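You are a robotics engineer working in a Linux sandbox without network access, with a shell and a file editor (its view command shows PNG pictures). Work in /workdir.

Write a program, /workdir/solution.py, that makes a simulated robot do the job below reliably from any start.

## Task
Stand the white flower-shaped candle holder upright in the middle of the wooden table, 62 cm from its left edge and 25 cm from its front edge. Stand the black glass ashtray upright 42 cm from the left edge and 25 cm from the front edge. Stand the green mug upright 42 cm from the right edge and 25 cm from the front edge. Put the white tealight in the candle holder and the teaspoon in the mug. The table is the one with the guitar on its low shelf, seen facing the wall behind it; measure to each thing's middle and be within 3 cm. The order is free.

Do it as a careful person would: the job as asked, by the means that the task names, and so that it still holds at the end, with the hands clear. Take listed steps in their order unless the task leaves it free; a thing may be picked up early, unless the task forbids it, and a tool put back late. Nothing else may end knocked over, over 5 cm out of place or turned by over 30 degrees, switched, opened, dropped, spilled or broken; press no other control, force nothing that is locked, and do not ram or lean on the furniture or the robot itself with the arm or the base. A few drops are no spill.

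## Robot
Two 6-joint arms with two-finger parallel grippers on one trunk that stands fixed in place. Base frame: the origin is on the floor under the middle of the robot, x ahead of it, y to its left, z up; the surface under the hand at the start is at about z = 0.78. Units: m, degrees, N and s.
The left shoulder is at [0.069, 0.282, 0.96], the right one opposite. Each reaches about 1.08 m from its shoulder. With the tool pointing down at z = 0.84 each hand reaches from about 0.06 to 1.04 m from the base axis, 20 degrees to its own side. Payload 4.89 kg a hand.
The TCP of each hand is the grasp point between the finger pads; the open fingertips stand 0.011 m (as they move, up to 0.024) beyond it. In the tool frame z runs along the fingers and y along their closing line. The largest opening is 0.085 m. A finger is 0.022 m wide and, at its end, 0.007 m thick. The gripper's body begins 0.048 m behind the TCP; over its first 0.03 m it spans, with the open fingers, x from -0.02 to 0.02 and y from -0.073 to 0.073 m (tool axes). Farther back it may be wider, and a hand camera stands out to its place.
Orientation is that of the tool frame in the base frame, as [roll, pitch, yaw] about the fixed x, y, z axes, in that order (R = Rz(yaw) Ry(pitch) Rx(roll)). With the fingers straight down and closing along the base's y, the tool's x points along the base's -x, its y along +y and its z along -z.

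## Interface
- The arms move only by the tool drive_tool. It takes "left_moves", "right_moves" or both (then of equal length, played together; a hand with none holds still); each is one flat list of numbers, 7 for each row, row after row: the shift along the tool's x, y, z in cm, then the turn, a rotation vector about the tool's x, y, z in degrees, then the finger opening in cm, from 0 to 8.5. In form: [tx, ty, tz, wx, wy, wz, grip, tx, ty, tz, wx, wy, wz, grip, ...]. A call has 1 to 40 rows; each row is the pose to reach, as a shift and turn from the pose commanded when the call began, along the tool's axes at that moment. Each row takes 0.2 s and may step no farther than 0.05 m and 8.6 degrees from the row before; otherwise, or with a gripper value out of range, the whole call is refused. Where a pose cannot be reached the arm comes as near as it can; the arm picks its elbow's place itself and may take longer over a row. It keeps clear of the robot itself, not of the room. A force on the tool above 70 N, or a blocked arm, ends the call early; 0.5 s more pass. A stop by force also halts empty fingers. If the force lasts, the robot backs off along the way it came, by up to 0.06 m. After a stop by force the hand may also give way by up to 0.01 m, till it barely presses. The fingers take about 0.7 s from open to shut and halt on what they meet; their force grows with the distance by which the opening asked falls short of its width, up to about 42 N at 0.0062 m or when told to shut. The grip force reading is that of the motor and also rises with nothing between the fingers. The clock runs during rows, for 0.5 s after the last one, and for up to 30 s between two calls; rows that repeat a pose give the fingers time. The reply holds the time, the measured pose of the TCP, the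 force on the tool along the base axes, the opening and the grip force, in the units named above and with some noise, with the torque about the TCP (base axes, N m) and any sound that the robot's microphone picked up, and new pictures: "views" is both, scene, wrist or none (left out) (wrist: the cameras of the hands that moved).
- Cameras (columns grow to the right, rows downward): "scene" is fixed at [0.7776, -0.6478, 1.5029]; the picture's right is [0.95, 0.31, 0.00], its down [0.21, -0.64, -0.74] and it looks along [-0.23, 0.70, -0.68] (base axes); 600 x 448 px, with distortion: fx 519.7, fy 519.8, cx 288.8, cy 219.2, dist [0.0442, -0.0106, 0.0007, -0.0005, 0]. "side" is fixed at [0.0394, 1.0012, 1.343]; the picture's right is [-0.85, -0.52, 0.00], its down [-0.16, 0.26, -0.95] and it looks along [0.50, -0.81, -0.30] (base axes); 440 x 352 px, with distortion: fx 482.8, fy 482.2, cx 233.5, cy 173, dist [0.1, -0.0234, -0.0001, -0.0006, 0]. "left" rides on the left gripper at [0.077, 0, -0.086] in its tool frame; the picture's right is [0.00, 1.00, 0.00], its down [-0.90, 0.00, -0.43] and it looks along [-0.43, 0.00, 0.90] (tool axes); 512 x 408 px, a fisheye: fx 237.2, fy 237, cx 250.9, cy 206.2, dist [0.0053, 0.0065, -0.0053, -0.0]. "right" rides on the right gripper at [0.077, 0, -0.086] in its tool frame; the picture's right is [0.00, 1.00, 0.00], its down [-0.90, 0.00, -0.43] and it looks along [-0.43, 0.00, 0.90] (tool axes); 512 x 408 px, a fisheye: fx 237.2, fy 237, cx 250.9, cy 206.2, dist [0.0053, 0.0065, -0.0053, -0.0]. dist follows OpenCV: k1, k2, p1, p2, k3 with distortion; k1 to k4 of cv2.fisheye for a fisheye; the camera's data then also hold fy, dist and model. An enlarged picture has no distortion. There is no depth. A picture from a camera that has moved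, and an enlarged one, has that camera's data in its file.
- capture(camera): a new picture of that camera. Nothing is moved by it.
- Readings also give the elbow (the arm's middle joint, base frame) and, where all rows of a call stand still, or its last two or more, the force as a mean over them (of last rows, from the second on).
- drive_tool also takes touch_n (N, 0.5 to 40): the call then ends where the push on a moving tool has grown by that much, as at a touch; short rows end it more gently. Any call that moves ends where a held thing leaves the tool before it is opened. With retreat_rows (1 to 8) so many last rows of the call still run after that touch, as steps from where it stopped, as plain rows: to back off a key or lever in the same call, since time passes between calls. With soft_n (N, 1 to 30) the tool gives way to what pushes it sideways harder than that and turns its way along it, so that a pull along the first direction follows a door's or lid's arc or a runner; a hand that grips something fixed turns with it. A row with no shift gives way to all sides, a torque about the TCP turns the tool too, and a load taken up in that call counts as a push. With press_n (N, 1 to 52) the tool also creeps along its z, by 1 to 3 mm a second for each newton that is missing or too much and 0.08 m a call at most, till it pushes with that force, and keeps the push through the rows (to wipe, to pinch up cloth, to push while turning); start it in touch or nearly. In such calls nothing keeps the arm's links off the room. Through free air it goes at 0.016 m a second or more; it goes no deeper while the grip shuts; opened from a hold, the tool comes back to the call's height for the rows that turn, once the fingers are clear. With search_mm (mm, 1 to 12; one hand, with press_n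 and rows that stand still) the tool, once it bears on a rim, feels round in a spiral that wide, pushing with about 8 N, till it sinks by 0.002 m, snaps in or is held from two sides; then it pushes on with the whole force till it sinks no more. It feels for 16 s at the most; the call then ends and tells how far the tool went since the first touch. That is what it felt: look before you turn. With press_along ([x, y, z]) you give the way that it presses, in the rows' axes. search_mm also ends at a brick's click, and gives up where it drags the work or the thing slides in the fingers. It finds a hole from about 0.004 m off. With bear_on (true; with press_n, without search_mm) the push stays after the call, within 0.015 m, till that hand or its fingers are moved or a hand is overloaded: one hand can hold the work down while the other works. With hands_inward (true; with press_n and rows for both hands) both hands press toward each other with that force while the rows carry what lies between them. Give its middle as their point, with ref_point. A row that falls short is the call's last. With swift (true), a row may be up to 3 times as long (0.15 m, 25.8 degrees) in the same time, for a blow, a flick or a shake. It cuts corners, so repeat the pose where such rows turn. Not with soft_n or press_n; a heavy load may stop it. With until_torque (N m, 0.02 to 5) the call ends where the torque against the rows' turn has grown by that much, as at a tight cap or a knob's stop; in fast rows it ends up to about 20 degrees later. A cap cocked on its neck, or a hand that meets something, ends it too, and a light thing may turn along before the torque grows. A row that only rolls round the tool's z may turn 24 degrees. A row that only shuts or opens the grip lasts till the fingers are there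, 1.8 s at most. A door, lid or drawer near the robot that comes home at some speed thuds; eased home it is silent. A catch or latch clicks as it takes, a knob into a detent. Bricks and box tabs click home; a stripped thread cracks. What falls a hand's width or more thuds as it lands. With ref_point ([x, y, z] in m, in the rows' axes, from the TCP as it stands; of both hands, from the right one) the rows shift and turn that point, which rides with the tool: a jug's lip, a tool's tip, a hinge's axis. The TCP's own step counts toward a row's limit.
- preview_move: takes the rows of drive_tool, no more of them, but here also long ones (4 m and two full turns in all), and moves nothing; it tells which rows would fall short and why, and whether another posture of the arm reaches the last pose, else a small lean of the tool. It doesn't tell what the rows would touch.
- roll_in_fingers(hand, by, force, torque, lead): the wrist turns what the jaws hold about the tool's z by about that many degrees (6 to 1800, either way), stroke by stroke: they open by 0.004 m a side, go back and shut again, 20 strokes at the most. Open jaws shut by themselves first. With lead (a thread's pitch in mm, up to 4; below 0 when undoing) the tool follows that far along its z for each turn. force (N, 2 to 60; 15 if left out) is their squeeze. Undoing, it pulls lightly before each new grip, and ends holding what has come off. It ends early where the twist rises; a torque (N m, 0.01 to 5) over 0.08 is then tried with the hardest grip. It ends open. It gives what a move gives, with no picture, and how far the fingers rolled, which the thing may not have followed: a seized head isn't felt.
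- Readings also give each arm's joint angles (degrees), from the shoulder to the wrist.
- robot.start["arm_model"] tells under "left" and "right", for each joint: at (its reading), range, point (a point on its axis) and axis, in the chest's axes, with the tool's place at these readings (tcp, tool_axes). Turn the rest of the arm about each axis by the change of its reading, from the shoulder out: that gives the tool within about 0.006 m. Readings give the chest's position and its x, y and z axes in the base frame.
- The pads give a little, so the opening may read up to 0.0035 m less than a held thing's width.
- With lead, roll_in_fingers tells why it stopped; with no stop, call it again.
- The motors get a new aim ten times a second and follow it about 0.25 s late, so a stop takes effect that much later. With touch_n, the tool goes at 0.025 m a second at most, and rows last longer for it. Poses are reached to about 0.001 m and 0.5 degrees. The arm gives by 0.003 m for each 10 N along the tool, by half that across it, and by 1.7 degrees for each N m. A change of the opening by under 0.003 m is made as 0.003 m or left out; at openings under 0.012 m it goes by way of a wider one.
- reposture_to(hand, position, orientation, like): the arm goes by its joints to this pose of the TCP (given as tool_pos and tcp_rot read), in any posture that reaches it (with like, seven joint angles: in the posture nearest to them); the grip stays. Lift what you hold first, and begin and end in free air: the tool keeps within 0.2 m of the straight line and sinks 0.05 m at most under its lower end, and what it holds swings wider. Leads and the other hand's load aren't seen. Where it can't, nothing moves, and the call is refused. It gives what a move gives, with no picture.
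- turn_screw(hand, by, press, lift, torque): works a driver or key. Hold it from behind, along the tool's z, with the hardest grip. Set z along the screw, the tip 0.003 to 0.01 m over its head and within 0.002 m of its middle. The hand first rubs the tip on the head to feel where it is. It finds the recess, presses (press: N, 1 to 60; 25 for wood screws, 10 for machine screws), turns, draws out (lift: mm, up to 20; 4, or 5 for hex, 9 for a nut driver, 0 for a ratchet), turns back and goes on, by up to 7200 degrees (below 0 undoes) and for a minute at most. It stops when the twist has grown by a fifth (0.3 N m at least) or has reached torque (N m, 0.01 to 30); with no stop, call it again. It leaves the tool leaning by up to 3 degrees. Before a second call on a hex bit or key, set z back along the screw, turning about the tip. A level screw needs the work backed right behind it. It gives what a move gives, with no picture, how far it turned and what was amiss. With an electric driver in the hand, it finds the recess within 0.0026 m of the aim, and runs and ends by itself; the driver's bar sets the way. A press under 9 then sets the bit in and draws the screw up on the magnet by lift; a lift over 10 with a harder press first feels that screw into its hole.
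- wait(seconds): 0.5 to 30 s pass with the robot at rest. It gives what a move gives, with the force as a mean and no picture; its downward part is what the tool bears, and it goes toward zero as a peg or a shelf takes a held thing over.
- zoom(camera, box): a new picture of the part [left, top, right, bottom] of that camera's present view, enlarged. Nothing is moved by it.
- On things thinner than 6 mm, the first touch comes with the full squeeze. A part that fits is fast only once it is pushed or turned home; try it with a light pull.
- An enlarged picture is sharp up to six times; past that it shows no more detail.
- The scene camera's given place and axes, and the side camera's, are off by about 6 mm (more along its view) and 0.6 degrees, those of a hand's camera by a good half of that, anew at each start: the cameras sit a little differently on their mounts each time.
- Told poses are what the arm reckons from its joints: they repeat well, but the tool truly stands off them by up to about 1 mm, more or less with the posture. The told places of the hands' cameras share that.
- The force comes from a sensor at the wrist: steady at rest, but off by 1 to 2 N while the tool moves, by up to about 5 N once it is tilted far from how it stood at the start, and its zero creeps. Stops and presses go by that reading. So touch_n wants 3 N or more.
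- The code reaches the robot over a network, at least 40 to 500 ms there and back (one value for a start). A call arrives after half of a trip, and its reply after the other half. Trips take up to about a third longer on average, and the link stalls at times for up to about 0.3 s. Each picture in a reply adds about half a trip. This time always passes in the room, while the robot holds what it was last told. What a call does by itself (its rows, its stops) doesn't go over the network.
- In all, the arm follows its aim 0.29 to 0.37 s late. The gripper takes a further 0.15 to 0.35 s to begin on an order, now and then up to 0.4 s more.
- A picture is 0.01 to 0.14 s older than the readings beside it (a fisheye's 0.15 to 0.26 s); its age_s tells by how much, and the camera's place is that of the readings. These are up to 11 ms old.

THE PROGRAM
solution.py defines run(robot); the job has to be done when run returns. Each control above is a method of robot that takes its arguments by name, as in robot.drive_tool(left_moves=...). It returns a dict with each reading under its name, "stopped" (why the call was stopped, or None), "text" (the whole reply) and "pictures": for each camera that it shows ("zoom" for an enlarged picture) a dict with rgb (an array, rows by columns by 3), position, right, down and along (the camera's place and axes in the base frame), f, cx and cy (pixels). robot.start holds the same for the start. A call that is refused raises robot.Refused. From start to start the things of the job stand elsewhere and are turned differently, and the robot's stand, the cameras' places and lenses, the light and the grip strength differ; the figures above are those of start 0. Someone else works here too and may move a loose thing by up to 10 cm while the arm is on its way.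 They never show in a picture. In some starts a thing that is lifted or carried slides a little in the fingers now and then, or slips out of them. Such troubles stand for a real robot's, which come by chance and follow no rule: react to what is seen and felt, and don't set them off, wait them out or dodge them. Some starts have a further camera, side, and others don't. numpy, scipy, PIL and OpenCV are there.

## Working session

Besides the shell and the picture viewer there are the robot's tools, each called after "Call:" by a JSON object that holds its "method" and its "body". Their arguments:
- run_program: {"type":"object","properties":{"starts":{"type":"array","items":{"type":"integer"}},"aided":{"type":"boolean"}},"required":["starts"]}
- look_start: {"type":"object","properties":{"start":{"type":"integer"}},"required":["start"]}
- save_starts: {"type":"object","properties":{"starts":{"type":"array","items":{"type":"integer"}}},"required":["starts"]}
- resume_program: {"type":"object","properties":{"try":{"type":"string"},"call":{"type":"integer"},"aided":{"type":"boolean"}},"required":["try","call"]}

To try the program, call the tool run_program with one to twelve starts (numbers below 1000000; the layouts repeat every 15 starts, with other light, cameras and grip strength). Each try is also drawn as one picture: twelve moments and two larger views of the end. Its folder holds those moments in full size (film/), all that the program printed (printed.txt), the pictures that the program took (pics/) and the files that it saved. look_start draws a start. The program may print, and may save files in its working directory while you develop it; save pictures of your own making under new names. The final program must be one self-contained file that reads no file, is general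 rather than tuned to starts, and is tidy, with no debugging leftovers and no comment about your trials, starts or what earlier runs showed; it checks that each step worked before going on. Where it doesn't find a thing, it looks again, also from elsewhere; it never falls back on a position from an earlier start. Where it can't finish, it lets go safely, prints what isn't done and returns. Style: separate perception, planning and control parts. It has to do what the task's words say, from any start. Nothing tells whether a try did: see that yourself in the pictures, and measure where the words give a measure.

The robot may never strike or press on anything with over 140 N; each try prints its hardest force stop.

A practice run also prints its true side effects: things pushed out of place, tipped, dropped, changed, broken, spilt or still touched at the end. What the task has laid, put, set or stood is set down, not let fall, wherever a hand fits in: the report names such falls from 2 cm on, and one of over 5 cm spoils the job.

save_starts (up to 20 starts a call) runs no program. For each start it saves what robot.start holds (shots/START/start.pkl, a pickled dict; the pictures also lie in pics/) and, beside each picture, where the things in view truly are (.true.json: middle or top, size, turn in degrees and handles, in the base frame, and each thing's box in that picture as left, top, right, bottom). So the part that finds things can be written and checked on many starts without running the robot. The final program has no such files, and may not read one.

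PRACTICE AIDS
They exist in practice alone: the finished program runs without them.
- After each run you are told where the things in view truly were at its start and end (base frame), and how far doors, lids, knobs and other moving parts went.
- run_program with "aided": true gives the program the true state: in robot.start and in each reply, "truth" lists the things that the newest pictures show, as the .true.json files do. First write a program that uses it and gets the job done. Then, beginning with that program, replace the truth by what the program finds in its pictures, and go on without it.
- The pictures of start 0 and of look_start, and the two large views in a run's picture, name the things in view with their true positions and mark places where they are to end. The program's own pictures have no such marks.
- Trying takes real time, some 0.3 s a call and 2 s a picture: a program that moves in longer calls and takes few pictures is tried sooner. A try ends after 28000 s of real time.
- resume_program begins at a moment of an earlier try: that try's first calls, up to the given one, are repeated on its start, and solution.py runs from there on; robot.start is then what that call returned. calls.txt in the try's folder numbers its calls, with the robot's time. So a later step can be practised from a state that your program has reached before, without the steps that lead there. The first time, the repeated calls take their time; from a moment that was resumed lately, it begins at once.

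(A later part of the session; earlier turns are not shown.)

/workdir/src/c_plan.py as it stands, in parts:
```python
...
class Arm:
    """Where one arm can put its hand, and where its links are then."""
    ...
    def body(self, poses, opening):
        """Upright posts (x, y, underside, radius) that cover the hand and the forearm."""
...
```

```bash
cd /workdir && cat src/d_ctl.py; cat dev/stub.py; cat dev/lib0.py
```

```text
# ============================================================================
# Control
# ============================================================================

class Hand:
    """One arm with its gripper and camera."""

    MOST_ROWS = 40

    def __init__(self, robot, side):
        self.robot, self.side, self.arm = robot, side, Arm(side, robot.start)
        self.reading = robot.start
        self.asked_opening = FULL_OPENING
        self.held_width = None      # set while it holds something

    @property
    def pose(self):
        axes = Rotation.from_euler("xyz", self.reading[self.side + "_tcp_rot"], degrees=True).as_matrix()
        return self.arm.pose_of(np.array(self.reading[self.side + "_tool_pos"]), axes)

    @property
    def opening(self):
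        return self.reading[self.side + "_finger_gap"]

    def picture(self):
        picture = self.robot.capture(camera=self.side)["pictures"][self.side]
        return View(picture, self.pose, self.opening)

    def enlarged(self, box):
        picture = self.robot.zoom(camera=self.side, box=box)["pictures"]["zoom"]
        return View(picture, self.pose, self.opening)

    def send(self, poses, **options):
        here = self.pose
        axes = tool_axes(here)
        shifts = (poses[:, :3] - here[:3]) @ axes * 100
        turns = Rotation.from_matrix(axes.T @ tool_axes(poses)).as_rotvec(degrees=True)
        rows = np.column_stack([shifts, turns, np.full(len(poses), self.asked_opening * 100)])
        try:
            self.reading = self.robot.drive_tool(**{self.side + "_moves": rows.ravel().tolist()}, **options)
        except self.robot.Refused as refusal:
            raise Setback(f"the {self.side} arm refused a move: {refusal}") from refusal

    def follow(self, path, touch=None):
        """Go through the poses.  With touch (N) stop at a contact, and tell whether there was one."""
        options = {} if touch is None else {"touch_n": touch}
        path = in_steps([self.pose, *path], 0.045, 8.0)
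        while len(path):
            part, path = path[:self.MOST_ROWS], path[self.MOST_ROWS:]
            self.send(part, **options)
            self.check_hold()
            if self.reading["stopped"]:
                if touch is None:
                    raise Setback(f"the {self.side} arm was stopped: {self.reading['stopped']}")
                return True
            error = self.pose - part[-1]
            if length(error[:3]) > 0.01 or length(error[3:]) > 5:
                raise Setback(f"the {self.side} arm fell short of its pose")
            if len(path):
                path = in_steps([self.pose, *path], 0.045, 8.0)
        return False

    def go(self, pose, step=0.02):
        self.follow(in_steps([self.pose, pose], step))

    def feel(self, pose, step=0.005, force=5.0):
        """Go toward a pose until something resists; True if the resistance is real and ends the way."""
        stopped_at = None
        while self.follow(in_steps([self.pose, pose], step), force):
            if stopped_at is not None and length(self.pose[:3] - stopped_at[:3]) < 0.002:
                return True
            stopped_at, step, force = self.pose, min(step, 0.002), min(force, 3.5)
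        return False

    def set_opening(self, opening):
        self.asked_opening = opening
        self.send(self.pose[None])

    def grasp(self, name, widths):
        self.set_opening(0.0)
        if not widths[0] <= self.opening <= widths[1]:
            raise Setback(f"the fingers shut to {self.opening * 1000:.0f} mm, which is no hold on the {name}")
        self.held_width = self.opening

    def release(self, opening):
        self.held_width = None
        self.set_opening(opening)

    def check_hold(self):
        if self.held_width is None:
            return
        if "left the tool" in (self.reading["stopped"] or "") or self.opening < 0.4 * self.held_width:
            self.held_width = None
            raise Setback(f"the thing slipped out of the {self.side} hand")


class Job:
    MOST_ROUNDS = 24

    def __init__(self, robot):
        self.hands = {side: Hand(robot, side) for side in SIDES}
        self.planner = Planner({side: hand.arm for side, hand in self.hands.items()})
        self.eyes = Eyes(robot.start, self.hands)
        self.world = None

    def run(self):
        for _ in range(self.MOST_ROUNDS):
            self.survey()
            move = self.planner.next_move(self.world)
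            if move is None:
                break
            try:
                self.perform(move)
            except Setback as setback:
                print(f"{move.thing.name}: {setback}")
                self.recover(self.hands[move.arm.side])
        for hand in self.hands.values():
            self.travel(hand, hand.arm.rest)
        self.report()

    def report(self):
        undone = [name for name in ORDER if not self.planner.is_done(self.world, name, TOLERANCE)]
        print("Not done: " + ", ".join(undone) if undone else "The table is laid.")

    def travel(self, hand, pose):
        hand.follow(self.planner.travel_path(hand.arm, hand.pose, pose))

    def survey(self):
        table = self.world.table if self.world else self.eyes.first_table()
        for hand in self.hands.values():
            hand.asked_opening = FULL_OPENING
            self.travel(hand, self.planner.lookout(table, hand.arm))
        self.world = self.eyes.survey(self.world)

    def perform(self, move):
        hand = self.hands[move.arm.side]
        idle = self.hands[self.planner.other(move.arm).side]
        self.travel(idle, idle.arm.rest)
        move = self.approach(hand, move)
        self.take(hand, move)
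        move = self.carry(hand, move)
        if move.into == MUG:
            self.dip_spoon(hand, move)
        else:
            self.set_down(hand, move)

    def approach(self, hand, move):
        """Hover over the thing and look again, until it is where the grip expects it."""
        hand.asked_opening = move.grips.opening
        for _ in range(5):
            hover = hover_over(hand.arm, move.pick_pose, move.grips.run_up)
            if length(hover[:3] - hand.pose[:3]) > 0.15:
                self.travel(hand, hover)
            else:
                hand.go(hover)
            self.world = self.eyes.close_look(hand, self.world, move.thing.name)
            earlier, move = move, self.planner.revised(self.world, move, hand.pose)
            if move is None:
                raise Setback("it can no longer be taken as planned")
            change = move.pick_pose - earlier.pick_pose
            if length(change[:3]) < 0.015 and length(change[3:]) < 10:
                return move
        raise Setback("it does not stay in one place")

    def take(self, hand, move):
        pose = move.pick_pose
        hand.go(backed_off(pose, move.grips.run_up))
        if move.thing.name in VESSEL_OF:
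            self.reach_to_table(hand, move)
        elif hand.feel(pose):
            raise Setback("the fingers met something on the way in")
        self.eyes.check_between_fingers(hand, self.world, move)
        hand.grasp(move.thing.name, move.grips.width)

    def reach_to_table(self, hand, move):
        """Lower the open fingers round a flat thing until they touch the table, then ease off."""
        pose = move.pick_pose
        if hand.feel(shifted(pose, UP * 0.006)):
            raise Setback("the fingers met something on the way in")
        hand.feel(shifted(pose, -UP * 0.012), 0.002, 3.5)
        touch = hand.pose
        print('touch', touch[2]-pose[2])
        hand.go(pose)

    def carry(self, hand, move):
        for _ in range(3):
            hand.go(move.path[0], 0.008)
            self.eyes.check_load(hand, self.world, move)
            hand.follow(move.path[1:])
            self.world = self.eyes.close_look(hand, self.world, move.into, held=move.thing.name)
            if not move.into:
                return move
            target = self.world.things[move.into].xy
            if length(target - move.target) < 0.015:
                return replace(move, target=target)
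            move = self.planner.rerouted(self.world, move)
            if move is None:
                raise Setback("its vessel is out of reach now")
        raise Setback("its vessel does not stay in one place")

    def set_down(self, hand, move):
        pose = move.place_pose
        hand.go(shifted(pose, UP * (hand.pose[2] - pose[2])), 0.012)
        hand.feel(shifted(pose, -UP * 0.012), 0.002, 3.0)
        print('set at', hand.pose[2]-pose[2], hand.opening-hand.held_width)
        self.eyes.check_load(hand, self.world, move)
        hand.release(move.grips.opening)
        hand.go(backed_off(hand.pose, move.grips.run_up), 0.012)

    def dip_spoon(self, hand, move):
        hold = SpoonHold.of(move)
        hand.follow(spoon_swing(hold, hand.pose, move.target, move.yaw))
        self.eyes.check_load(hand, self.world, move)
        _, inside, bottom = spoon_dip(hold, move.target, move.yaw)
        if hand.feel(inside, force=3.5):
            raise Setback("the spoon met the mug's rim")
        hand.feel(shifted(bottom, UP * 0.012), force=3.5)
        hand.feel(shifted(bottom, -UP * 0.008), 0.002, 3.0)
        print('dip at', hand.pose[2]-bottom[2])
        self.eyes.check_load(hand, self.world, move)
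        hand.release(0.022)
        hand.go(backed_off(hand.pose, 0.05), 0.008)

    def recover(self, hand):
        if hand.held_width is not None:
            hand.feel(shifted(hand.pose, -UP * 0.2), 0.003, 3.0)
        hand.release(max(hand.opening, 0.03) if hand.opening < 0.03 else FULL_OPENING)
        hand.go(backed_off(hand.pose, 0.06), 0.012)


def run(robot):
    Job(robot).run()


# ---- practice stand-in for perception
import pickle
NAMES={'tealight holder':HOLDER,'glass ashtray':ASHTRAY,'mug':MUG,'unlit tealight':TEALIGHT,'teaspoon':SPOON}
LOG=[]; TRUTH={}
class Spy:
    def __init__(s,r): s._r=r; s.Refused=r.Refused; s.start=r.start; s.note(r.start)
    def note(s,rep):
        for t in rep.get('truth') or []:
            k=NAMES.get(t['name'],t['name']); o=TRUTH.get(k)
            if o and 'centre' in t and 'size' in t and k not in HELD and np.linalg.norm(np.subtract(o['centre'],t['centre']))>0.006: print('  MOVED',k,o['centre'],t['centre'],o['yaw'],t['yaw'],t['tilt'],'t',rep.get('time'))
            TRUTH[k]=t
    def __getattr__(s,n):
        def f(**kw):
            rep=getattr(s._r,n)(**kw); s.note(rep)
            if n=='drive_tool' and rep['stopped'] and 'as much as was asked' not in rep['stopped']: print('  STOP',rep['time'],rep['stopped'])
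            if n=='drive_tool':
                for l in rep['text'].split('\n'):
                    if 'sound' in l or 'short' in l or 'heard' in l: print('  TEXT',rep['time'],l)
            return rep
        return f
HELD=set()
class View:
    def __init__(s,picture,pose,opening): s.picture,s.pose,s.opening=picture,pose,opening
def logv(tag,hand,v):
    LOG.append(dict(tag=tag,side=hand.side,picture=v.picture,pose=v.pose,opening=v.opening,truth=dict(TRUTH),time=hand.reading['time']))
def proj(pic,P):
    d=np.asarray(P)-pic['position']; x,y,z=d@np.array(pic['right']),d@np.array(pic['down']),d@np.array(pic['along'])
    r=np.hypot(x,y)+1e-12; t=np.arctan2(r,z); return np.array([pic['f']*x/r*t+pic['cx'],pic['f']*y/r*t+pic['cy']])
class Eyes:
    def __init__(s,start,hands): s.hands=hands; s.n=0
    def first_table(s):
        c=TRUTH['guitar table']['top']; return Table(0,c[0]-0.25,c[0]+0.25,c[1]-0.622,c[1]+0.622)
    def world(s):
        t=s.first_table(); w=World(t); c=TRUTH['guitar table']['top']
        for n in NAMES.values():
            T=TRUTH[n]; xy=np.array(T['centre'][:2])
            if n==MUG: xy=xy-0.019*unit(T['yaw'])
            w.things[n]=Thing(n,xy,T['yaw'],n in VESSEL_OF and T['centre'][2]>0.82 and length(xy-w.things[VESSEL_OF[n]].xy)<0.04)
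            if n==SPOON and w.things[n].inside: w.things[n].xy=w.things[MUG].xy
        w.clutter=np.array([[c[0]+0.176,c[1]-0.25,0.845,0.05],[c[0]+0.16,c[1]-0.33,0.845,0.015]])
        return w
    def survey(s,world):
        s.n+=1
        for h in s.hands.values():
            v=h.picture(); logv('survey',h,v)
            for n in NAMES.values():
                c=np.array(TRUTH[n]['centre']); cy=TRUTH['guitar table']['top'][1]
                if (c[1]>cy)==(h.side=='left') and (s.n==1 or n in HELD):
                    u=proj(v.picture,c); half=237*0.11/length(c-v.picture['position'])
                    logv('survey_zoom:'+n,h,h.enlarged([int(max(u[0]-half,0)),int(max(u[1]-half,0)),int(min(u[0]+half,512)),int(min(u[1]+half,408))]))
        HELD.clear()
        print('survey',s.hands['left'].reading['time'],{n[:6]:(TRUTH[n]['centre'],TRUTH[n]['tilt']) for n in NAMES.values()})
        return s.world()
    def close_look(s,hand,world,name,held=None):
        logv(('carry:' if held else 'hover:')+str(name),hand,hand.picture())
        if held: s.rel(hand,held,'end'); w=s.world(); w.things[held]=world.things[held]; return w
        return s.world()
    def rel(s,hand,n,tag):
        T=TRUTH[n]; R=tool_axes(hand.pose); f=lambda p:np.round(R.T@(np.array(p)-hand.pose[:3])*1000).astype(int).tolist()
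        print(f"  {tag} {n} {hand.side} t={hand.reading['time']} in hand",f(T['centre']),[f(p) for p in T.get('handles',[])],'tilt',T['tilt'],'relyaw',round(wrap(T['yaw']-hand.pose[3])),'gap',hand.opening,'F',hand.reading[hand.side+'_wrist_force'])
    def check_between_fingers(s,hand,world,move):
        logv('between:'+move.thing.name,hand,hand.picture()); s.rel(hand,move.thing.name,'between'); HELD.add(move.thing.name)
    def check_load(s,hand,world,move):
        logv('load:'+move.thing.name,hand,hand.picture()); s.rel(hand,move.thing.name,'load')
def run(robot):
    try: Job(Spy(robot)).run()
    finally: pickle.dump(LOG,open('log.pkl','wb'))
import numpy as np, cv2, pickle, time
from scipy.spatial.transform import Rotation as Rot
def rot_of(rpy): return Rot.from_euler('xyz',rpy,degrees=True).as_matrix()
def Rz(a): return Rot.from_euler('z',a,degrees=True).as_matrix()
def Ry(a): return Rot.from_euler('y',a,degrees=True).as_matrix()
def Rx(a): return Rot.from_euler('x',a,degrees=True).as_matrix()
DOWN=np.diag([-1.,1,-1])
CAM=np.array([0.077,0,-0.086]); ALONG=np.array([-0.43,0,0.903])
class B:
    def __init__(s,robot):
        s.r=robot; s.last=robot.start; s.grip={'left':8.5,'right':8.5}; s.truth={}; s.up(robot.start); s.log=[]
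    def up(s,rep):
        if 'left_tool_pos' in rep: s.last=rep
        for t in rep.get('truth',[]) or []:
            if isinstance(t,dict): s.truth[t['name']]=t
        return rep
    def pose(s,h): return np.array(s.last[h+'_tool_pos']),rot_of(s.last[h+'_tcp_rot'])
    def rows(s,h,way,step=0.04,ang=8,grip=None):
        p0,R0=s.pose(h); rows=[]; pa,Ra=p0,R0
        g=s.grip[h] if grip is None else grip
        for p,R in way:
            p=np.array(p,float); R=Ra if R is None else R
            w=Rot.from_matrix(Ra.T@R).as_rotvec()
            n=max(1,int(np.ceil(max(np.linalg.norm(p-pa)/step,np.degrees(np.linalg.norm(w))/ang))))
            for k in range(1,n+1):
                pk=pa+(p-pa)*k/n; Rk=Ra@Rot.from_rotvec(w*k/n).as_matrix()
                rows.append((pk,Rk,g))
            pa,Ra=p,R
        return rows
    def go(s,h,*way,step=0.04,ang=8,grip=None,hold=0,**kw):
        rows=s.rows(h,way,step,ang,grip); rows+= [rows[-1]]*hold
        if grip is not None: s.grip[h]=grip
        while rows:
            part,rows=rows[:40],rows[40:]
            p0,R0=s.pose(h); flat=[]
            for p,R,g in part:
                flat+=list(R0.T@(p-p0)*100)+list(Rot.from_matrix(R0.T@R).as_rotvec(degrees=True))+[g]
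            rep=s.up(s.r.drive_tool(**{h+'_moves':[float(x) for x in flat]},**kw))
            if rep['stopped']: break
        return rep
    def fingers(s,h,g,hold=0,**kw):
        s.grip[h]=g
        return s.up(s.r.drive_tool(**{h+'_moves':[0,0,0,0,0,0,g]*(1+hold)},**kw))
    def show(s,h,tag=''):
        l=s.last; print(tag,'t',l['time'],'p',l[h+'_tool_pos'],l[h+'_tcp_rot'],'F',l[h+'_wrist_force'],'T',l[h+'_ft_torque'],'gap',l[h+'_finger_gap'],'gf',l[h+'_finger_force'],'stop',(l['stopped'] or '')[:60])
    def cap(s,cam,tag=''):
        rep=s.up(s.r.capture(camera=cam)); p=rep['pictures'][cam]; s.log.append((tag,cam,p,{k:v for k,v in s.last.items() if k not in('pictures','arm_model')},dict(s.truth))); return p
    def zoom(s,cam,pic,P,half,tag=''):
        u,v=project(pic,np.array(P)[None])[0]; H,W=pic['rgb'].shape[:2]
        rep=s.up(s.r.zoom(camera=cam,box=[int(max(0,u-half)),int(max(0,v-half)),int(min(W,u+half)),int(min(H,v+half))])); p=rep['pictures']['zoom']
        s.log.append((tag,'zoom',p,{k:v for k,v in s.last.items() if k not in('pictures','arm_model')},dict(s.truth))); return p
    def save(s): pickle.dump(s.log,open('log.pkl','wb'))
def project(pic,P):
    d=np.asarray(P)-pic['position']; x,y,z=d@np.array(pic['right']),d@np.array(pic['down']),d@np.array(pic['along'])
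    fy=pic.get('fy',pic['f']); m=pic.get('model'); k=pic.get('dist')
    if m=='fisheye':
        r=np.hypot(x,y)+1e-12; t=np.arctan2(r,z); td=t*(1+k[0]*t**2+k[1]*t**4+k[2]*t**6+k[3]*t**8); a,b=x/r*td,y/r*td
    else:
        a,b=x/z,y/z
        if k is not None:
            r2=a*a+b*b; g=1+k[0]*r2+k[1]*r2**2+k[4]*r2**3
            a,b=a*g+2*k[2]*a*b+k[3]*(r2+2*a*a),b*g+k[2]*(r2+2*b*b)+2*k[3]*a*b
    return np.stack([pic['f']*a+pic['cx'],fy*b+pic['cy']],-1)
def look_pose(target,dist,R):
    "tcp position so that the hand camera with tool orientation R looks at target from dist"
    return np.array(target)-R@ALONG*dist-R@CAM
```

View /workdir/runs/007_start0/film.png

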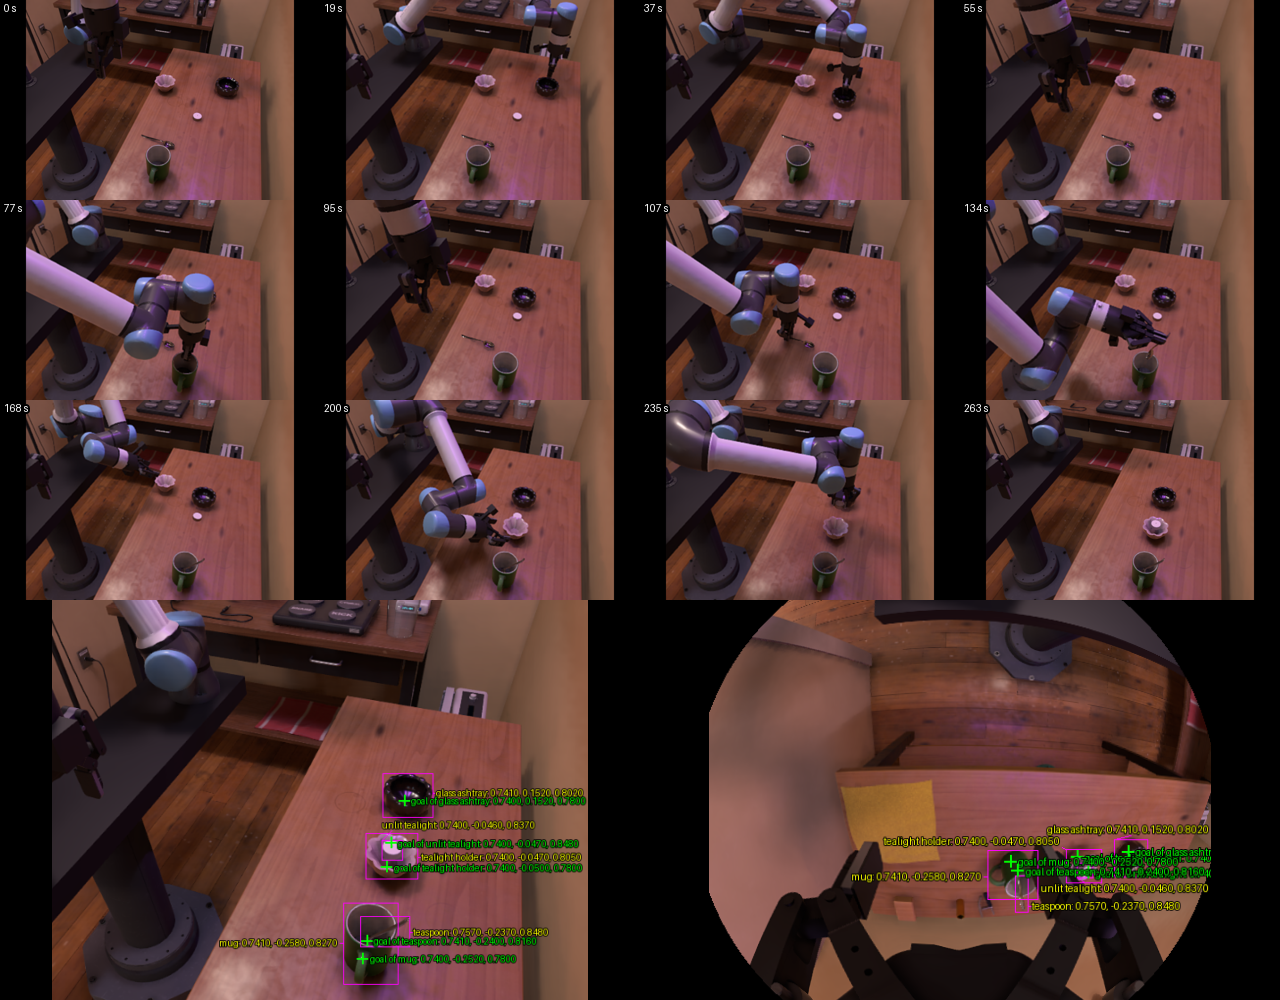

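Call:
{"method": "run_program", "body": {"starts": [1,2,3,4], "aided": true}}

```text
start 1: the program ran to its end; ended at 241 s after 145 calls; force stops 0; side effects: none; picture: runs/008_start1/film.png
truly, at the start (base frame, m): tealight holder middle [0.547, 0.073, 0.805], turned -135.0 degrees; guitar table top [0.74, -0.05, 0.78], turned -90.0 degrees; glass ashtray middle [0.829, 0.152, 0.802], turned -147.0 degrees; mug middle [0.656, -0.342, 0.827], turned -90.0 degrees; unlit tealight middle [0.68, -0.147, 0.787], turned 30.0 degrees; teaspoon middle [0.555, -0.144, 0.787], turned 5.0 degrees
truly, at the end (base frame, m): tealight holder middle [0.741, -0.048, 0.805], turned -134.0 degrees; guitar table top [0.74, -0.05, 0.78], turned -90.0 degrees; glass ashtray middle [0.741, 0.152, 0.802], turned -147.0 degrees; mug middle [0.741, -0.259, 0.827], turned -89.0 degrees; unlit tealight middle [0.741, -0.048, 0.837], turned 30.0 degrees; teaspoon middle [0.763, -0.245, 0.851], turned 170.0 degrees
truly, parts that move: capo jaw turns from 0 (shut) to 28 (open) degrees: -0 at the start, -0 to -0 on the way, -0 at the end
easpo': ([0.555, -0.144, 0.787], 0)}
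touch -0.001042110799580498
  between teaspoon left t=116.8 in hand [37, -1, 13] [[18, 0, 17]] tilt 0 relyaw -180 gap 0.0285 F [0.5, -0.3, 0.2]
  load teaspoon left t=120.1 in hand [37, 0, 14] [[18, 0, 17]] tilt 1 relyaw 179 gap 0.0081 F [0.1, -1.0, -0.9]
  end teaspoon left t=131.5 in hand [37, 0, 13] [[17, 0, 17]] tilt 1 relyaw 179 gap 0.0081 F [-0.8, -0.1, 1.5]
  load teaspoon left t=136.0 in hand [36, 0, 13] [[18, 0, 17]] tilt 72 relyaw 178 gap 0.0081 F [-0.9, 0.1, 6.3]
  STOP 144.2 stopped in row 9 (left hand): the arm was blocked (forearm on something outside); the commanded pose is now the measured one
  STOP 147.0 stopped in row 11 (left hand): the arm was blocked (forearm on something outside); the commanded pose is now the measured one
dip at 0.015536242115482213
  load teaspoon left t=147.0 in hand [37, 1, 14] [[17, 1, 17]] tilt 71 relyaw 179 gap 0.0081 F [-1.9, 0.8, 5.9]
survey 154.8 {'candle': ([0.547, 0.073, 0.805], 0), 'ashtra': ([0.741, 0.152, 0.802], 0), 'mug': ([0.741, -0.259, 0.827], 0), 'tealig': ([0.68, -0.147, 0.787], 0), 'teaspo': ([0.763, -0.245, 0.851], 68)}
  between candle holder right t=171.8 in hand [2, 0, 7] [] tilt 0 relyaw 83 gap 0.0853 F [-0.8, 1.8, 0.4]
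  load candle holder right t=175.8 in hand [2, -1, 6] [] tilt 0 relyaw 84 gap 0.0747 F [-0.3, 2.4, -1.3]
  end candle holder right t=180.6 in hand [2, 0, 7] [] tilt 1 relyaw 83 gap 0.0747 F [-0.9, 1.9, -1.5]
set at -0.000200000000000089 -0.0003000000000000086
  load candle holder right t=186.7 in hand [2, 0, 7] [] tilt 0 relyaw 84 gap 0.0744 F [-0.2, 2.0, 0.3]
survey 192.6 {'candle': ([0.741, -0.048, 0.805], 0), 'ashtra': ([0.741, 0.152, 0.802], 0), 'mug': ([0.741, -0.259, 0.827], 0), 'tealig': ([0.68, -0.147, 0.787], 0), 'teaspo': ([0.763, -0.245, 0.851], 68)}
touch -0.006299999999999972
  between tealight left t=215.2 in hand [1, 0, 18] [] tilt 0 relyaw 135 gap 0.0608 F [0.1, -0.4, 0.2]
  load tealight left t=218.9 in hand [1, 0, 18] [] tilt 0 relyaw 135 gap 0.0375 F [-0.9, 0.5, -0.5]
  end tealight left t=221.1 in hand [0, 0, 17] [] tilt 0 relyaw 135 gap 0.0375 F [0.1, -0.1, -0.2]
set at -0.00010000000000010001 0.0
  load tealight left t=227.3 in hand [0, 0, 17] [] tilt 0 relyaw 135 gap 0.0375 F [-0.6, -0.1, 1.1]
survey 235.2 {'candle': ([0.741, -0.048, 0.805], 0), 'ashtra': ([0.741, 0.152, 0.802], 0), 'mug': ([0.741, -0.259, 0.827], 0), 'tealig': ([0.741, -0.048, 0.837], 0), 'teaspo': ([0.763, -0.245, 0.851], 68)}
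The table is laid.

start 2: the program ran to its end; ended at 225 s after 130 calls; force stops 0; side effects: none; picture: runs/008_start2/film.png
truly, at the start (base frame, m): tealight holder middle [0.657, 0.014, 0.805], turned 139.0 degrees; guitar table top [0.74, -0.05, 0.78], turned -90.0 degrees; glass ashtray middle [0.705, 0.412, 0.802], turned -129.0 degrees; mug middle [0.632, -0.207, 0.827], turned -90.0 degrees; unlit tealight middle [0.621, 0.286, 0.787], turned -123.0 degrees; teaspoon middle [0.575, -0.097, 0.787], turned 160.0 degrees
truly, at the end (base frame, m): tealight holder middle [0.746, -0.036, 0.805], turned 136.0 degrees; guitar table top [0.74, -0.05, 0.78], turned -90.0 degrees; glass ashtray middle [0.74, 0.153, 0.802], turned -129.0 degrees; mug middle [0.74, -0.257, 0.827], turned -88.0 degrees; unlit tealight middle [0.746, -0.036, 0.837], turned -123.0 degrees; teaspoon middle [0.755, -0.24, 0.847], turned 173.0 degrees
truly, parts that move: capo jaw turns from 0 (shut) to 28 (open) degrees: -0 at the start, -0 to -0 on the way, -0 at the end
at 0.0038000000000000256 0.0
  load mug right t=77.2 in hand [3, -52, 43] [[16, -105, 37]] tilt 2 relyaw -103 gap 0.0056 F [0.1, -1.1, -1.5]
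survey 83.5 {'candle': ([0.746, -0.036, 0.805], 0), 'ashtra': ([0.705, 0.412, 0.802], 0), 'mug': ([0.74, -0.257, 0.827], 0), 'tealig': ([0.621, 0.286, 0.787], 0), 'teaspo': ([0.575, -0.097, 0.787], 0)}
touch -0.006400000000000072
  between tealight left t=103.9 in hand [0, 0, 18] [] tilt 0 relyaw -138 gap 0.0604 F [-0.1, -0.2, -0.3]
  load tealight left t=108.2 in hand [0, 0, 18] [] tilt 1 relyaw -138 gap 0.038 F [-0.1, 0.1, -0.3]
  end tealight left t=115.8 in hand [0, 1, 18] [] tilt 0 relyaw -137 gap 0.038 F [0.3, 0.5, -0.2]
set at -0.00010000000000010001 0.0
  load tealight left t=122.6 in hand [0, 0, 17] [] tilt 1 relyaw -138 gap 0.038 F [0.4, 0.0, 1.1]
survey 130.1 {'candle': ([0.746, -0.036, 0.805], 0), 'ashtra': ([0.705, 0.412, 0.802], 0), 'mug': ([0.74, -0.257, 0.827], 0), 'tealig': ([0.746, -0.036, 0.837], 0), 'teaspo': ([0.575, -0.097, 0.787], 0)}
  between ashtray left t=143.2 in hand [0, 43, 21] [] tilt 0 relyaw -129 gap 0.036 F [0.3, 0.0, 0.1]
  load ashtray left t=146.9 in hand [0, 43, 20] [] tilt 0 relyaw -129 gap 0.0144 F [0.1, -0.9, -4.0]
  end ashtray left t=152.7 in hand [-1, 44, 20] [] tilt 0 relyaw -129 gap 0.0144 F [-0.1, 0.4, -3.6]
set at 0.00019999999999997797 0.0
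  load ashtray left t=159.4 in hand [0, 43, 20] [] tilt 0 relyaw -129 gap 0.0144 F [0.5, -0.1, -1.5]
survey 166.5 {'candle': ([0.746, -0.036, 0.805], 0), 'ashtra': ([0.74, 0.153, 0.802], 0), 'mug': ([0.74, -0.257, 0.827], 0), 'tealig': ([0.746, -0.036, 0.837], 0), 'teaspo': ([0.575, -0.097, 0.787], 0)}
touch -0.0014333333333333975
  between teaspoon right t=184.0 in hand [39, 0, 18] [[19, 0, 18]] tilt 0 relyaw -180 gap 0.0281 F [-0.3, -0.3, 0.1]
  load teaspoon right t=187.8 in hand [39, 1, 18] [[19, 1, 18]] tilt 1 relyaw 179 gap 0.0088 F [-0.1, -0.9, -0.5]
  end teaspoon right t=192.1 in hand [39, 0, 18] [[20, 0, 18]] tilt 1 relyaw 179 gap 0.0088 F [-0.4, -0.7, 0.0]
  load teaspoon right t=197.1 in hand [38, 1, 18] [[19, 0, 18]] tilt 72 relyaw 178 gap 0.0088 F [2.0, 2.8, 5.5]
dip at -0.0011363239952004722
  load teaspoon right t=207.3 in hand [37, 1, 17] [[19, 0, 17]] tilt 68 relyaw 180 gap 0.0084 F [1.5, 2.6, 4.6]
survey 214.1 {'candle': ([0.746, -0.036, 0.805], 0), 'ashtra': ([0.74, 0.153, 0.802], 0), 'mug': ([0.74, -0.257, 0.827], 0), 'tealig': ([0.746, -0.036, 0.837], 0), 'teaspo': ([0.755, -0.24, 0.847], 61)}
The table is laid.

start 3: the program ran to its end; ended at 238 s after 143 calls; force stops 0; side effects: none; picture: runs/008_start3/film.png
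truly, at the start (base frame, m): tealight holder middle [0.645, 0.447, 0.805], turned 11.0 degrees; guitar table top [0.79, -0.1, 0.78], turned -90.0 degrees; glass ashtray middle [0.78, 0.407, 0.802], turned -3.0 degrees; mug middle [0.657, -0.172, 0.827], turned -90.0 degrees; unlit tealight middle [0.821, 0.011, 0.787], turned 161.0 degrees; teaspoon middle [0.605, 0.089, 0.787], turned 141.0 degrees
truly, at the end (base frame, m): tealight holder middle [0.794, -0.095, 0.805], turned -19.0 degrees; guitar table top [0.79, -0.1, 0.78], turned -90.0 degrees; glass ashtray middle [0.791, 0.103, 0.802], turned -2.0 degrees; mug middle [0.79, -0.308, 0.827], turned -89.0 degrees; unlit tealight middle [0.794, -0.095, 0.837], turned 161.0 degrees; teaspoon middle [0.806, -0.293, 0.848], turned 169.0 degrees
truly, parts that move: capo jaw turns from 0 (shut) to 28 (open) degrees: -0 at the start, -0 to -0 on the way, -0 at the end
0.805], 0), 'ashtra': ([0.78, 0.407, 0.802], 0), 'mug': ([0.79, -0.308, 0.827], 0), 'tealig': ([0.821, 0.011, 0.787], 0), 'teaspo': ([0.806, -0.293, 0.848], 62)}
  MOVED candle holder [0.645, 0.447, 0.805] [0.638, 0.37, 0.805] 11.0 11.0 0 t 101.8
candle holder: the fingers met something on the way in
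survey 113.1 {'candle': ([0.637, 0.37, 0.805], 0), 'ashtra': ([0.78, 0.407, 0.802], 0), 'mug': ([0.79, -0.308, 0.827], 0), 'tealig': ([0.821, 0.011, 0.787], 0), 'teaspo': ([0.806, -0.293, 0.848], 62)}
  between candle holder left t=128.7 in hand [2, 0, 6] [] tilt 0 relyaw 124 gap 0.0851 F [2.8, -2.7, 1.0]
  load candle holder left t=132.5 in hand [1, 0, 7] [] tilt 1 relyaw 124 gap 0.0735 F [2.9, -2.4, -0.8]
  end candle holder left t=142.8 in hand [6, 0, 8] [] tilt 1 relyaw 125 gap 0.0696 F [1.7, -2.4, -0.6]
set at -0.0030000000000000027 -0.004599999999999993
  load candle holder left t=149.0 in hand [7, 0, 9] [] tilt 0 relyaw 123 gap 0.0689 F [1.8, -2.8, 0.2]
survey 159.7 {'candle': ([0.794, -0.095, 0.805], 0), 'ashtra': ([0.78, 0.407, 0.802], 0), 'mug': ([0.79, -0.308, 0.827], 0), 'tealig': ([0.821, 0.011, 0.787], 0), 'teaspo': ([0.806, -0.293, 0.848], 62)}
touch -0.007400000000000073
  between tealight right t=176.9 in hand [0, 0, 18] [] tilt 0 relyaw 101 gap 0.0605 F [0.4, 0.4, 0.5]
  load tealight right t=181.5 in hand [0, 0, 18] [] tilt 0 relyaw 101 gap 0.0371 F [-0.3, 0.3, -0.6]
  end tealight right t=183.5 in hand [0, 0, 18] [] tilt 0 relyaw 101 gap 0.0371 F [-0.5, 0.1, 0.2]
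set at 9.999999999987796e-05 0.0
  load tealight right t=189.6 in hand [0, 0, 18] [] tilt 0 relyaw 101 gap 0.0371 F [-0.6, 0.4, 0.9]
survey 195.2 {'candle': ([0.794, -0.095, 0.805], 0), 'ashtra': ([0.78, 0.407, 0.802], 0), 'mug': ([0.79, -0.308, 0.827], 0), 'tealig': ([0.794, -0.095, 0.837], 0), 'teaspo': ([0.806, -0.293, 0.848], 62)}
  between ashtray left t=208.3 in hand [0, -43, 21] [] tilt 0 relyaw -3 gap 0.0364 F [-0.1, 0.3, 0.5]
  load ashtray left t=212.3 in hand [-1, -42, 20] [] tilt 0 relyaw -2 gap 0.0112 F [0.1, -0.1, -4.1]
  end ashtray left t=218.3 in hand [-1, -42, 21] [] tilt 0 relyaw -2 gap 0.0112 F [0.2, 0.6, -4.2]
set at 9.999999999998899e-05 0.0
  load ashtray left t=224.9 in hand [-1, -43, 20] [] tilt 0 relyaw -2 gap 0.0112 F [0.2, 0.2, -1.8]
survey 231.1 {'candle': ([0.794, -0.095, 0.805], 0), 'ashtra': ([0.791, 0.103, 0.802], 0), 'mug': ([0.79, -0.308, 0.827], 0), 'tealig': ([0.794, -0.095, 0.837], 0), 'teaspo': ([0.806, -0.293, 0.848], 62)}
The table is laid.

start 4: the program ran to its end; ended at 215 s after 130 calls; force stops 0; side effects: none; picture: runs/008_start4/film.png
truly, at the start (base frame, m): tealight holder middle [0.876, 0.151, 0.805], turned -113.0 degrees; guitar table top [0.84, -0.1, 0.78], turned -90.0 degrees; glass ashtray middle [0.823, 0.333, 0.802], turned 146.0 degrees; mug middle [0.683, -0.326, 0.827], turned -90.0 degrees; unlit tealight middle [0.863, -0.009, 0.787], turned -22.0 degrees; teaspoon middle [0.71, -0.162, 0.787], turned -92.0 degrees
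truly, at the end (base frame, m): tealight holder middle [0.84, -0.098, 0.805], turned -142.0 degrees; guitar table top [0.84, -0.1, 0.78], turned -90.0 degrees; glass ashtray middle [0.839, 0.103, 0.802], turned 145.0 degrees; mug middle [0.84, -0.308, 0.827], turned -90.0 degrees; unlit tealight middle [0.84, -0.098, 0.837], turned -21.0 degrees; teaspoon middle [0.856, -0.287, 0.848], turned -168.0 degrees
truly, parts that move: capo jaw turns from 0 (shut) to 28 (open) degrees: -0 at the start, -0 to -0 on the way, -0 at the end
[19, 0, 18]] tilt 4 relyaw -180 gap 0.0089 F [-0.5, 0.2, -0.7]
  load teaspoon right t=73.4 in hand [37, -1, 17] [[18, -1, 18]] tilt 72 relyaw -178 gap 0.0089 F [1.7, 0.2, 1.1]
dip at -0.0011363239952004722
  load teaspoon right t=83.2 in hand [38, -1, 16] [[18, -1, 17]] tilt 69 relyaw -178 gap 0.0085 F [0.9, -0.3, 2.0]
survey 89.7 {'candle': ([0.876, 0.151, 0.805], 0), 'ashtra': ([0.823, 0.333, 0.802], 0), 'mug': ([0.84, -0.308, 0.827], 0), 'tealig': ([0.863, -0.009, 0.787], 0), 'teaspo': ([0.856, -0.287, 0.848], 62)}
  between candle holder left t=108.3 in hand [2, 0, 6] [] tilt 0 relyaw 7 gap 0.0851 F [0.9, 2.2, 0.3]
  load candle holder left t=112.4 in hand [2, 0, 6] [] tilt 1 relyaw 7 gap 0.0759 F [1.6, 2.6, -1.7]
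  end candle holder left t=117.8 in hand [2, 0, 6] [] tilt 0 relyaw 8 gap 0.0759 F [1.4, 1.6, -2.4]
set at -0.00040000000000006697 0.0
  load candle holder left t=124.1 in hand [2, -1, 6] [] tilt 0 relyaw 8 gap 0.0759 F [1.8, 1.0, 0.9]
survey 135.0 {'candle': ([0.84, -0.098, 0.805], 0), 'ashtra': ([0.823, 0.333, 0.802], 0), 'mug': ([0.84, -0.308, 0.827], 0), 'tealig': ([0.863, -0.009, 0.787], 0), 'teaspo': ([0.856, -0.287, 0.848], 62)}
  between ashtray left t=147.6 in hand [1, -43, 22] [] tilt 0 relyaw 146 gap 0.0355 F [-0.3, -0.2, 0.4]
  load ashtray left t=150.8 in hand [1, -42, 22] [] tilt 0 relyaw 145 gap 0.0111 F [0.2, 0.0, -4.5]
  end ashtray left t=155.9 in hand [0, -43, 22] [] tilt 1 relyaw 146 gap 0.0111 F [-0.1, 0.3, -4.3]
set at 0.0010999999999999899 0.0
  load ashtray left t=161.7 in hand [1, -42, 21] [] tilt 0 relyaw 145 gap 0.0111 F [0.4, 0.3, -2.7]
survey 168.3 {'candle': ([0.84, -0.098, 0.805], 0), 'ashtra': ([0.839, 0.103, 0.802], 0), 'mug': ([0.84, -0.308, 0.827], 0), 'tealig': ([0.863, -0.009, 0.787], 0), 'teaspo': ([0.856, -0.287, 0.848], 62)}
touch -0.006500000000000061
  between tealight right t=186.4 in hand [0, 1, 18] [] tilt 0 relyaw -82 gap 0.0603 F [-0.7, -0.1, -0.3]
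  load tealight right t=190.8 in hand [0, 0, 17] [] tilt 1 relyaw -81 gap 0.0377 F [-0.4, 0.4, -0.8]
  end tealight right t=192.9 in hand [0, 0, 17] [] tilt 1 relyaw -81 gap 0.0377 F [0.2, 0.3, -0.5]
set at -0.00040000000000006697 0.0
  load tealight right t=199.4 in hand [0, 0, 17] [] tilt 1 relyaw -81 gap 0.0377 F [-0.4, 0.3, 0.5]
survey 205.6 {'candle': ([0.84, -0.098, 0.805], 0), 'ashtra': ([0.839, 0.103, 0.802], 0), 'mug': ([0.84, -0.308, 0.827], 0), 'tealig': ([0.84, -0.098, 0.837], 0), 'teaspo': ([0.856, -0.287, 0.848], 62)}
The table is laid.
```

```bash
cd /workdir; for s in 1 2 3 4; do echo == $s; grep -E "MOVED|STOP|TEXT|: the|set at|dip at" runs/008_start$s/printed.txt; done; sed -n 1,200p runs/008_start3/calls.txt | cut -c1-220 | sed -n 55,80p; cat runs/008_start2/printed.txt | head -20 | cut -c1-200
```

```text
== 1
set at -0.00010000000000010001 0.0
  MOVED mug [0.656, -0.342, 0.827] [0.717, -0.336, 0.827] -90.0 -89.0 0 t 51.3
mug: the fingers shut to 0 mm, which is no hold on the mug
set at 0.0010999999999999899 0.0
  STOP 144.2 stopped in row 9 (left hand): the arm was blocked (forearm on something outside); the commanded pose is now the measured one
  STOP 147.0 stopped in row 11 (left hand): the arm was blocked (forearm on something outside); the commanded pose is now the measured one
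dip at 0.015536242115482213
set at -0.000200000000000089 -0.0003000000000000086
set at -0.00010000000000010001 0.0
== 2
set at 0.009299999999999975 0.0003999999999999976
set at 0.0038000000000000256 0.0
set at -0.00010000000000010001 0.0
set at 0.00019999999999997797 0.0
dip at -0.0011363239952004722
== 3
set at 0.0015000000000000568 0.0
dip at -0.0010363239952004832
  MOVED candle holder [0.645, 0.447, 0.805] [0.638, 0.37, 0.805] 11.0 11.0 0 t 101.8
candle holder: the fingers met something on the way in
set at -0.0030000000000000027 -0.004599999999999993
set at 9.999999999987796e-05 0.0
set at 9.999999999998899e-05 0.0
== 4
set at 0.0021999999999999797 0.0
dip at -0.0011363239952004722
set at -0.00040000000000006697 0.0
set at 0.0010999999999999899 0.0
set at -0.00040000000000006697 0.0
55 88.4 s drive_tool
56 91.6 s drive_tool
57 91.7 s capture
58 91.8 s capture
59 92.0 s zoom
60 94.4 s drive_tool
61 100.1 s drive_tool
62 100.2 s capture
63 101.8 s drive_tool
64 103.2 s drive_tool
65 104.4 s drive_tool
66 105.3 s drive_tool
67 107.0 s drive_tool
68 113.1 s drive_tool
69 115.0 s drive_tool
70 115.1 s capture
71 115.2 s capture
72 117.7 s drive_tool
73 123.3 s drive_tool
74 123.4 s capture
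75 125.0 s drive_tool
76 128.7 s drive_tool
77 128.8 s capture
78 130.7 s drive_tool
79 132.5 s drive_tool
80 132.5 s capture
survey 1.4 {'candle': ([0.657, 0.014, 0.805], 0), 'ashtra': ([0.705, 0.412, 0.802], 0), 'mug': ([0.632, -0.207, 0.827], 0), 'tealig': ([0.621, 0.286, 0.787], 0), 'teaspo': ([0.575, -0.097, 0.787], 0)}
  between candle holder left t=23.7 in hand [2, -1, 6] [] tilt 0 relyaw 79 gap 0.0853 F [-0.5, -3.5, -0.7]
  load candle holder left t=28.3 in hand [2, -1, 6] [] tilt 0 relyaw 80 gap 0.0752 F [-0.7, -3.4, -2.1]
  end candle holder left t=31.5 in hand [-4, 0, 4] [] tilt 16 relyaw 80 gap 0.076 F [-0.1, -3.5, -1.4]
set at 0.009299999999999975 0.0003999999999999976
  load candle holder left t=37.2 in hand [-4, 0, 5] [] tilt 16 relyaw 80 gap 0.0756 F [-0.1, -3.3, 0.0]
survey 46.5 {'candle': ([0.746, -0.036, 0.805], 0), 'ashtra': ([0.705, 0.412, 0.802], 0), 'mug': ([0.632, -0.207, 0.827], 0), 'tealig': ([0.621, 0.286, 0.787], 0), 'teaspo': ([0.575, -0.097, 0.787], 0
  between mug right t=63.5 in hand [5, -56, 40] [[19, -109, 32]] tilt 0 relyaw -105 gap 0.0369 F [-0.4, -0.8, 0.4]
  load mug right t=67.3 in hand [4, -53, 41] [[18, -105, 35]] tilt 2 relyaw -104 gap 0.0056 F [-0.4, -0.7, -3.3]
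  end mug right t=70.8 in hand [3, -52, 43] [[16, -104, 37]] tilt 2 relyaw -104 gap 0.0056 F [-0.6, -0.1, -2.5]
set at 0.0038000000000000256 0.0
  load mug right t=77.2 in hand [3, -52, 43] [[16, -105, 37]] tilt 2 relyaw -103 gap 0.0056 F [0.1, -1.1, -1.5]
survey 83.5 {'candle': ([0.746, -0.036, 0.805], 0), 'ashtra': ([0.705, 0.412, 0.802], 0), 'mug': ([0.74, -0.257, 0.827], 0), 'tealig': ([0.621, 0.286, 0.787], 0), 'teaspo': ([0.575, -0.097, 0.787], 0)
touch -0.006400000000000072
  between tealight left t=103.9 in hand [0, 0, 18] [] tilt 0 relyaw -138 gap 0.0604 F [-0.1, -0.2, -0.3]
  load tealight left t=108.2 in hand [0, 0, 18] [] tilt 1 relyaw -138 gap 0.038 F [-0.1, 0.1, -0.3]
  end tealight left t=115.8 in hand [0, 1, 18] [] tilt 0 relyaw -137 gap 0.038 F [0.3, 0.5, -0.2]
set at -0.00010000000000010001 0.0
  load tealight left t=122.6 in hand [0, 0, 17] [] tilt 1 relyaw -138 gap 0.038 F [0.4, 0.0, 1.1]
survey 130.1 {'candle': ([0.746, -0.036, 0.805], 0), 'ashtra': ([0.705, 0.412, 0.802], 0), 'mug': ([0.74, -0.257, 0.827], 0), 'tealig': ([0.746, -0.036, 0.837], 0), 'teaspo': ([0.575, -0.097, 0.787], 
```

View /workdir/runs/008_start1/film.png

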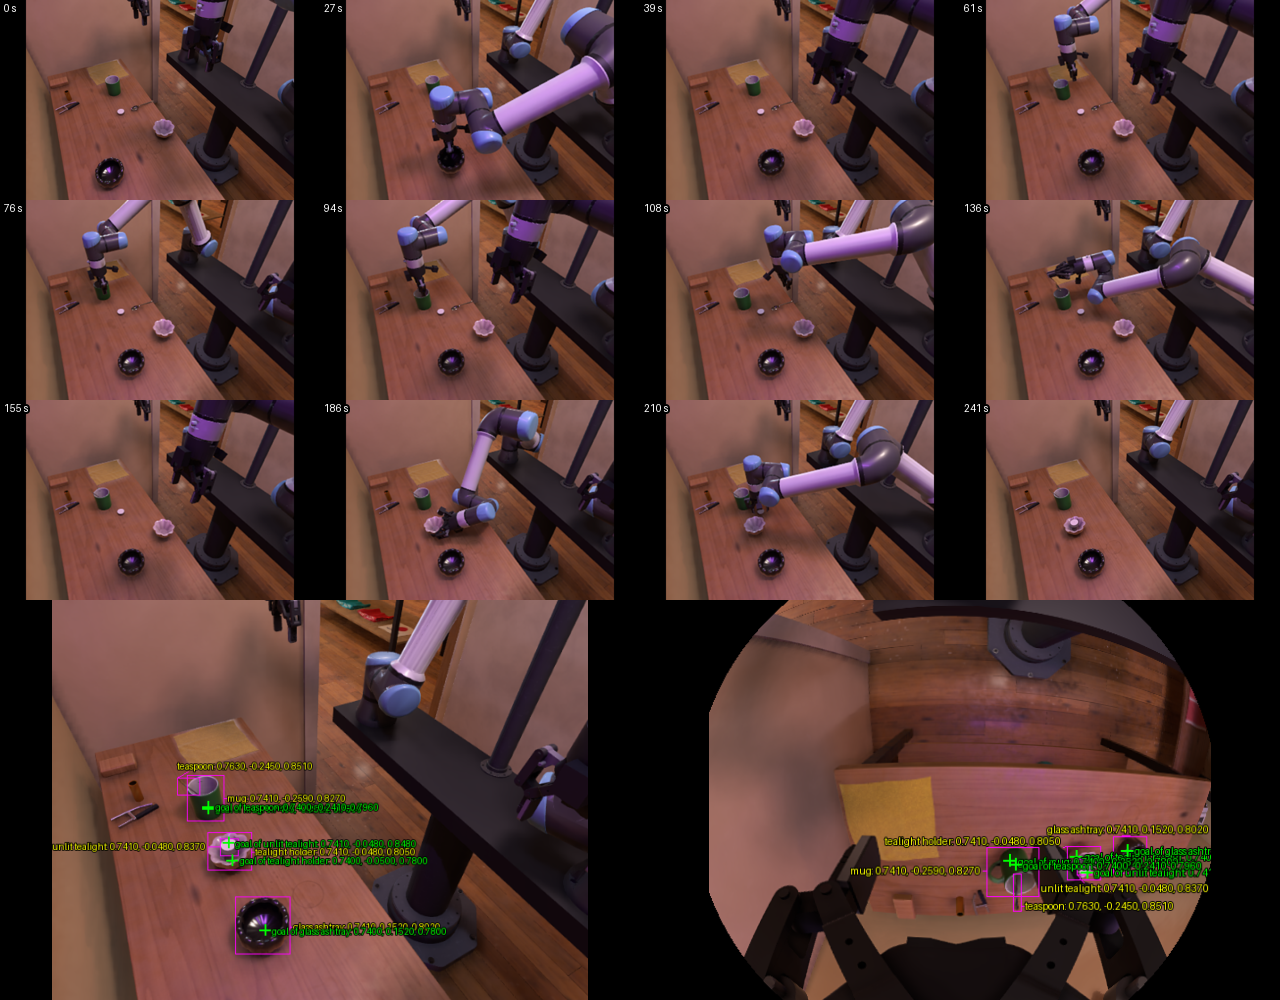

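```bash
cd /workdir && python3 - <<'E'
import pickle,sys,numpy as np
sys.path.insert(0,'.')
exec(open('src/a_head.py').read()); exec(open('src/c_plan.py').read())
L=pickle.load(open('runs/008_start1/log.pkl','rb'))
st=pickle.load(open('shots/1/start.pkl','rb'))
for l in L:
    if l['tag']=='load:teaspoon':
        a=Arm(l['side'],st); b=a.body(l['pose'],0.008); print(np.round(l['pose'],3)); print(np.round(b[-10:],3))
E
```

```text
[ 5.21000e-01 -1.48000e-01  8.31000e-01 -1.75178e+02 -9.94000e+00
  5.60000e-02]
[[ 0.439 -0.05   1.046  0.045]
 [ 0.485 -0.086  1.038  0.045]
 [ 0.524 -0.117  1.031  0.045]
 [ 0.527 -0.034  1.038  0.045]
 [ 0.568  0.019  1.038  0.045]
 [ 0.593  0.05   1.038  0.045]
 [ 0.527  0.051  1.065  0.045]
 [ 0.486  0.084  1.092  0.045]
 [ 0.445  0.116  1.119  0.045]
 [ 0.404  0.148  1.146  0.045]]
[  0.756  -0.243   0.999 -10.038  80.952 -14.27 ]
[[ 0.501 -0.183  0.829  0.045]
 [ 0.508 -0.19   0.888  0.045]
 [ 0.514 -0.195  0.937  0.045]
 [ 0.554 -0.141  0.888  0.045]
 [ 0.6   -0.093  0.888  0.045]
 [ 0.628 -0.063  0.888  0.045]
 [ 0.562 -0.057  0.915  0.045]
 [ 0.524 -0.021  0.942  0.045]
 [ 0.487  0.015  0.969  0.045]
 [ 0.449  0.051  0.996  0.045]]
[  0.744  -0.242   0.906  -9.3    80.021 -13.882]
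[[ 0.487 -0.181  0.741  0.045]
 [ 0.495 -0.188  0.8    0.045]
 [ 0.502 -0.195  0.849  0.045]
 [ 0.542 -0.14   0.8    0.045]
 [ 0.588 -0.092  0.8    0.045]
 [ 0.616 -0.063  0.8    0.045]
 [ 0.553 -0.058  0.833  0.045]
 [ 0.519 -0.024  0.866  0.045]
 [ 0.484  0.009  0.899  0.045]
 [ 0.449  0.043  0.932  0.045]]
```

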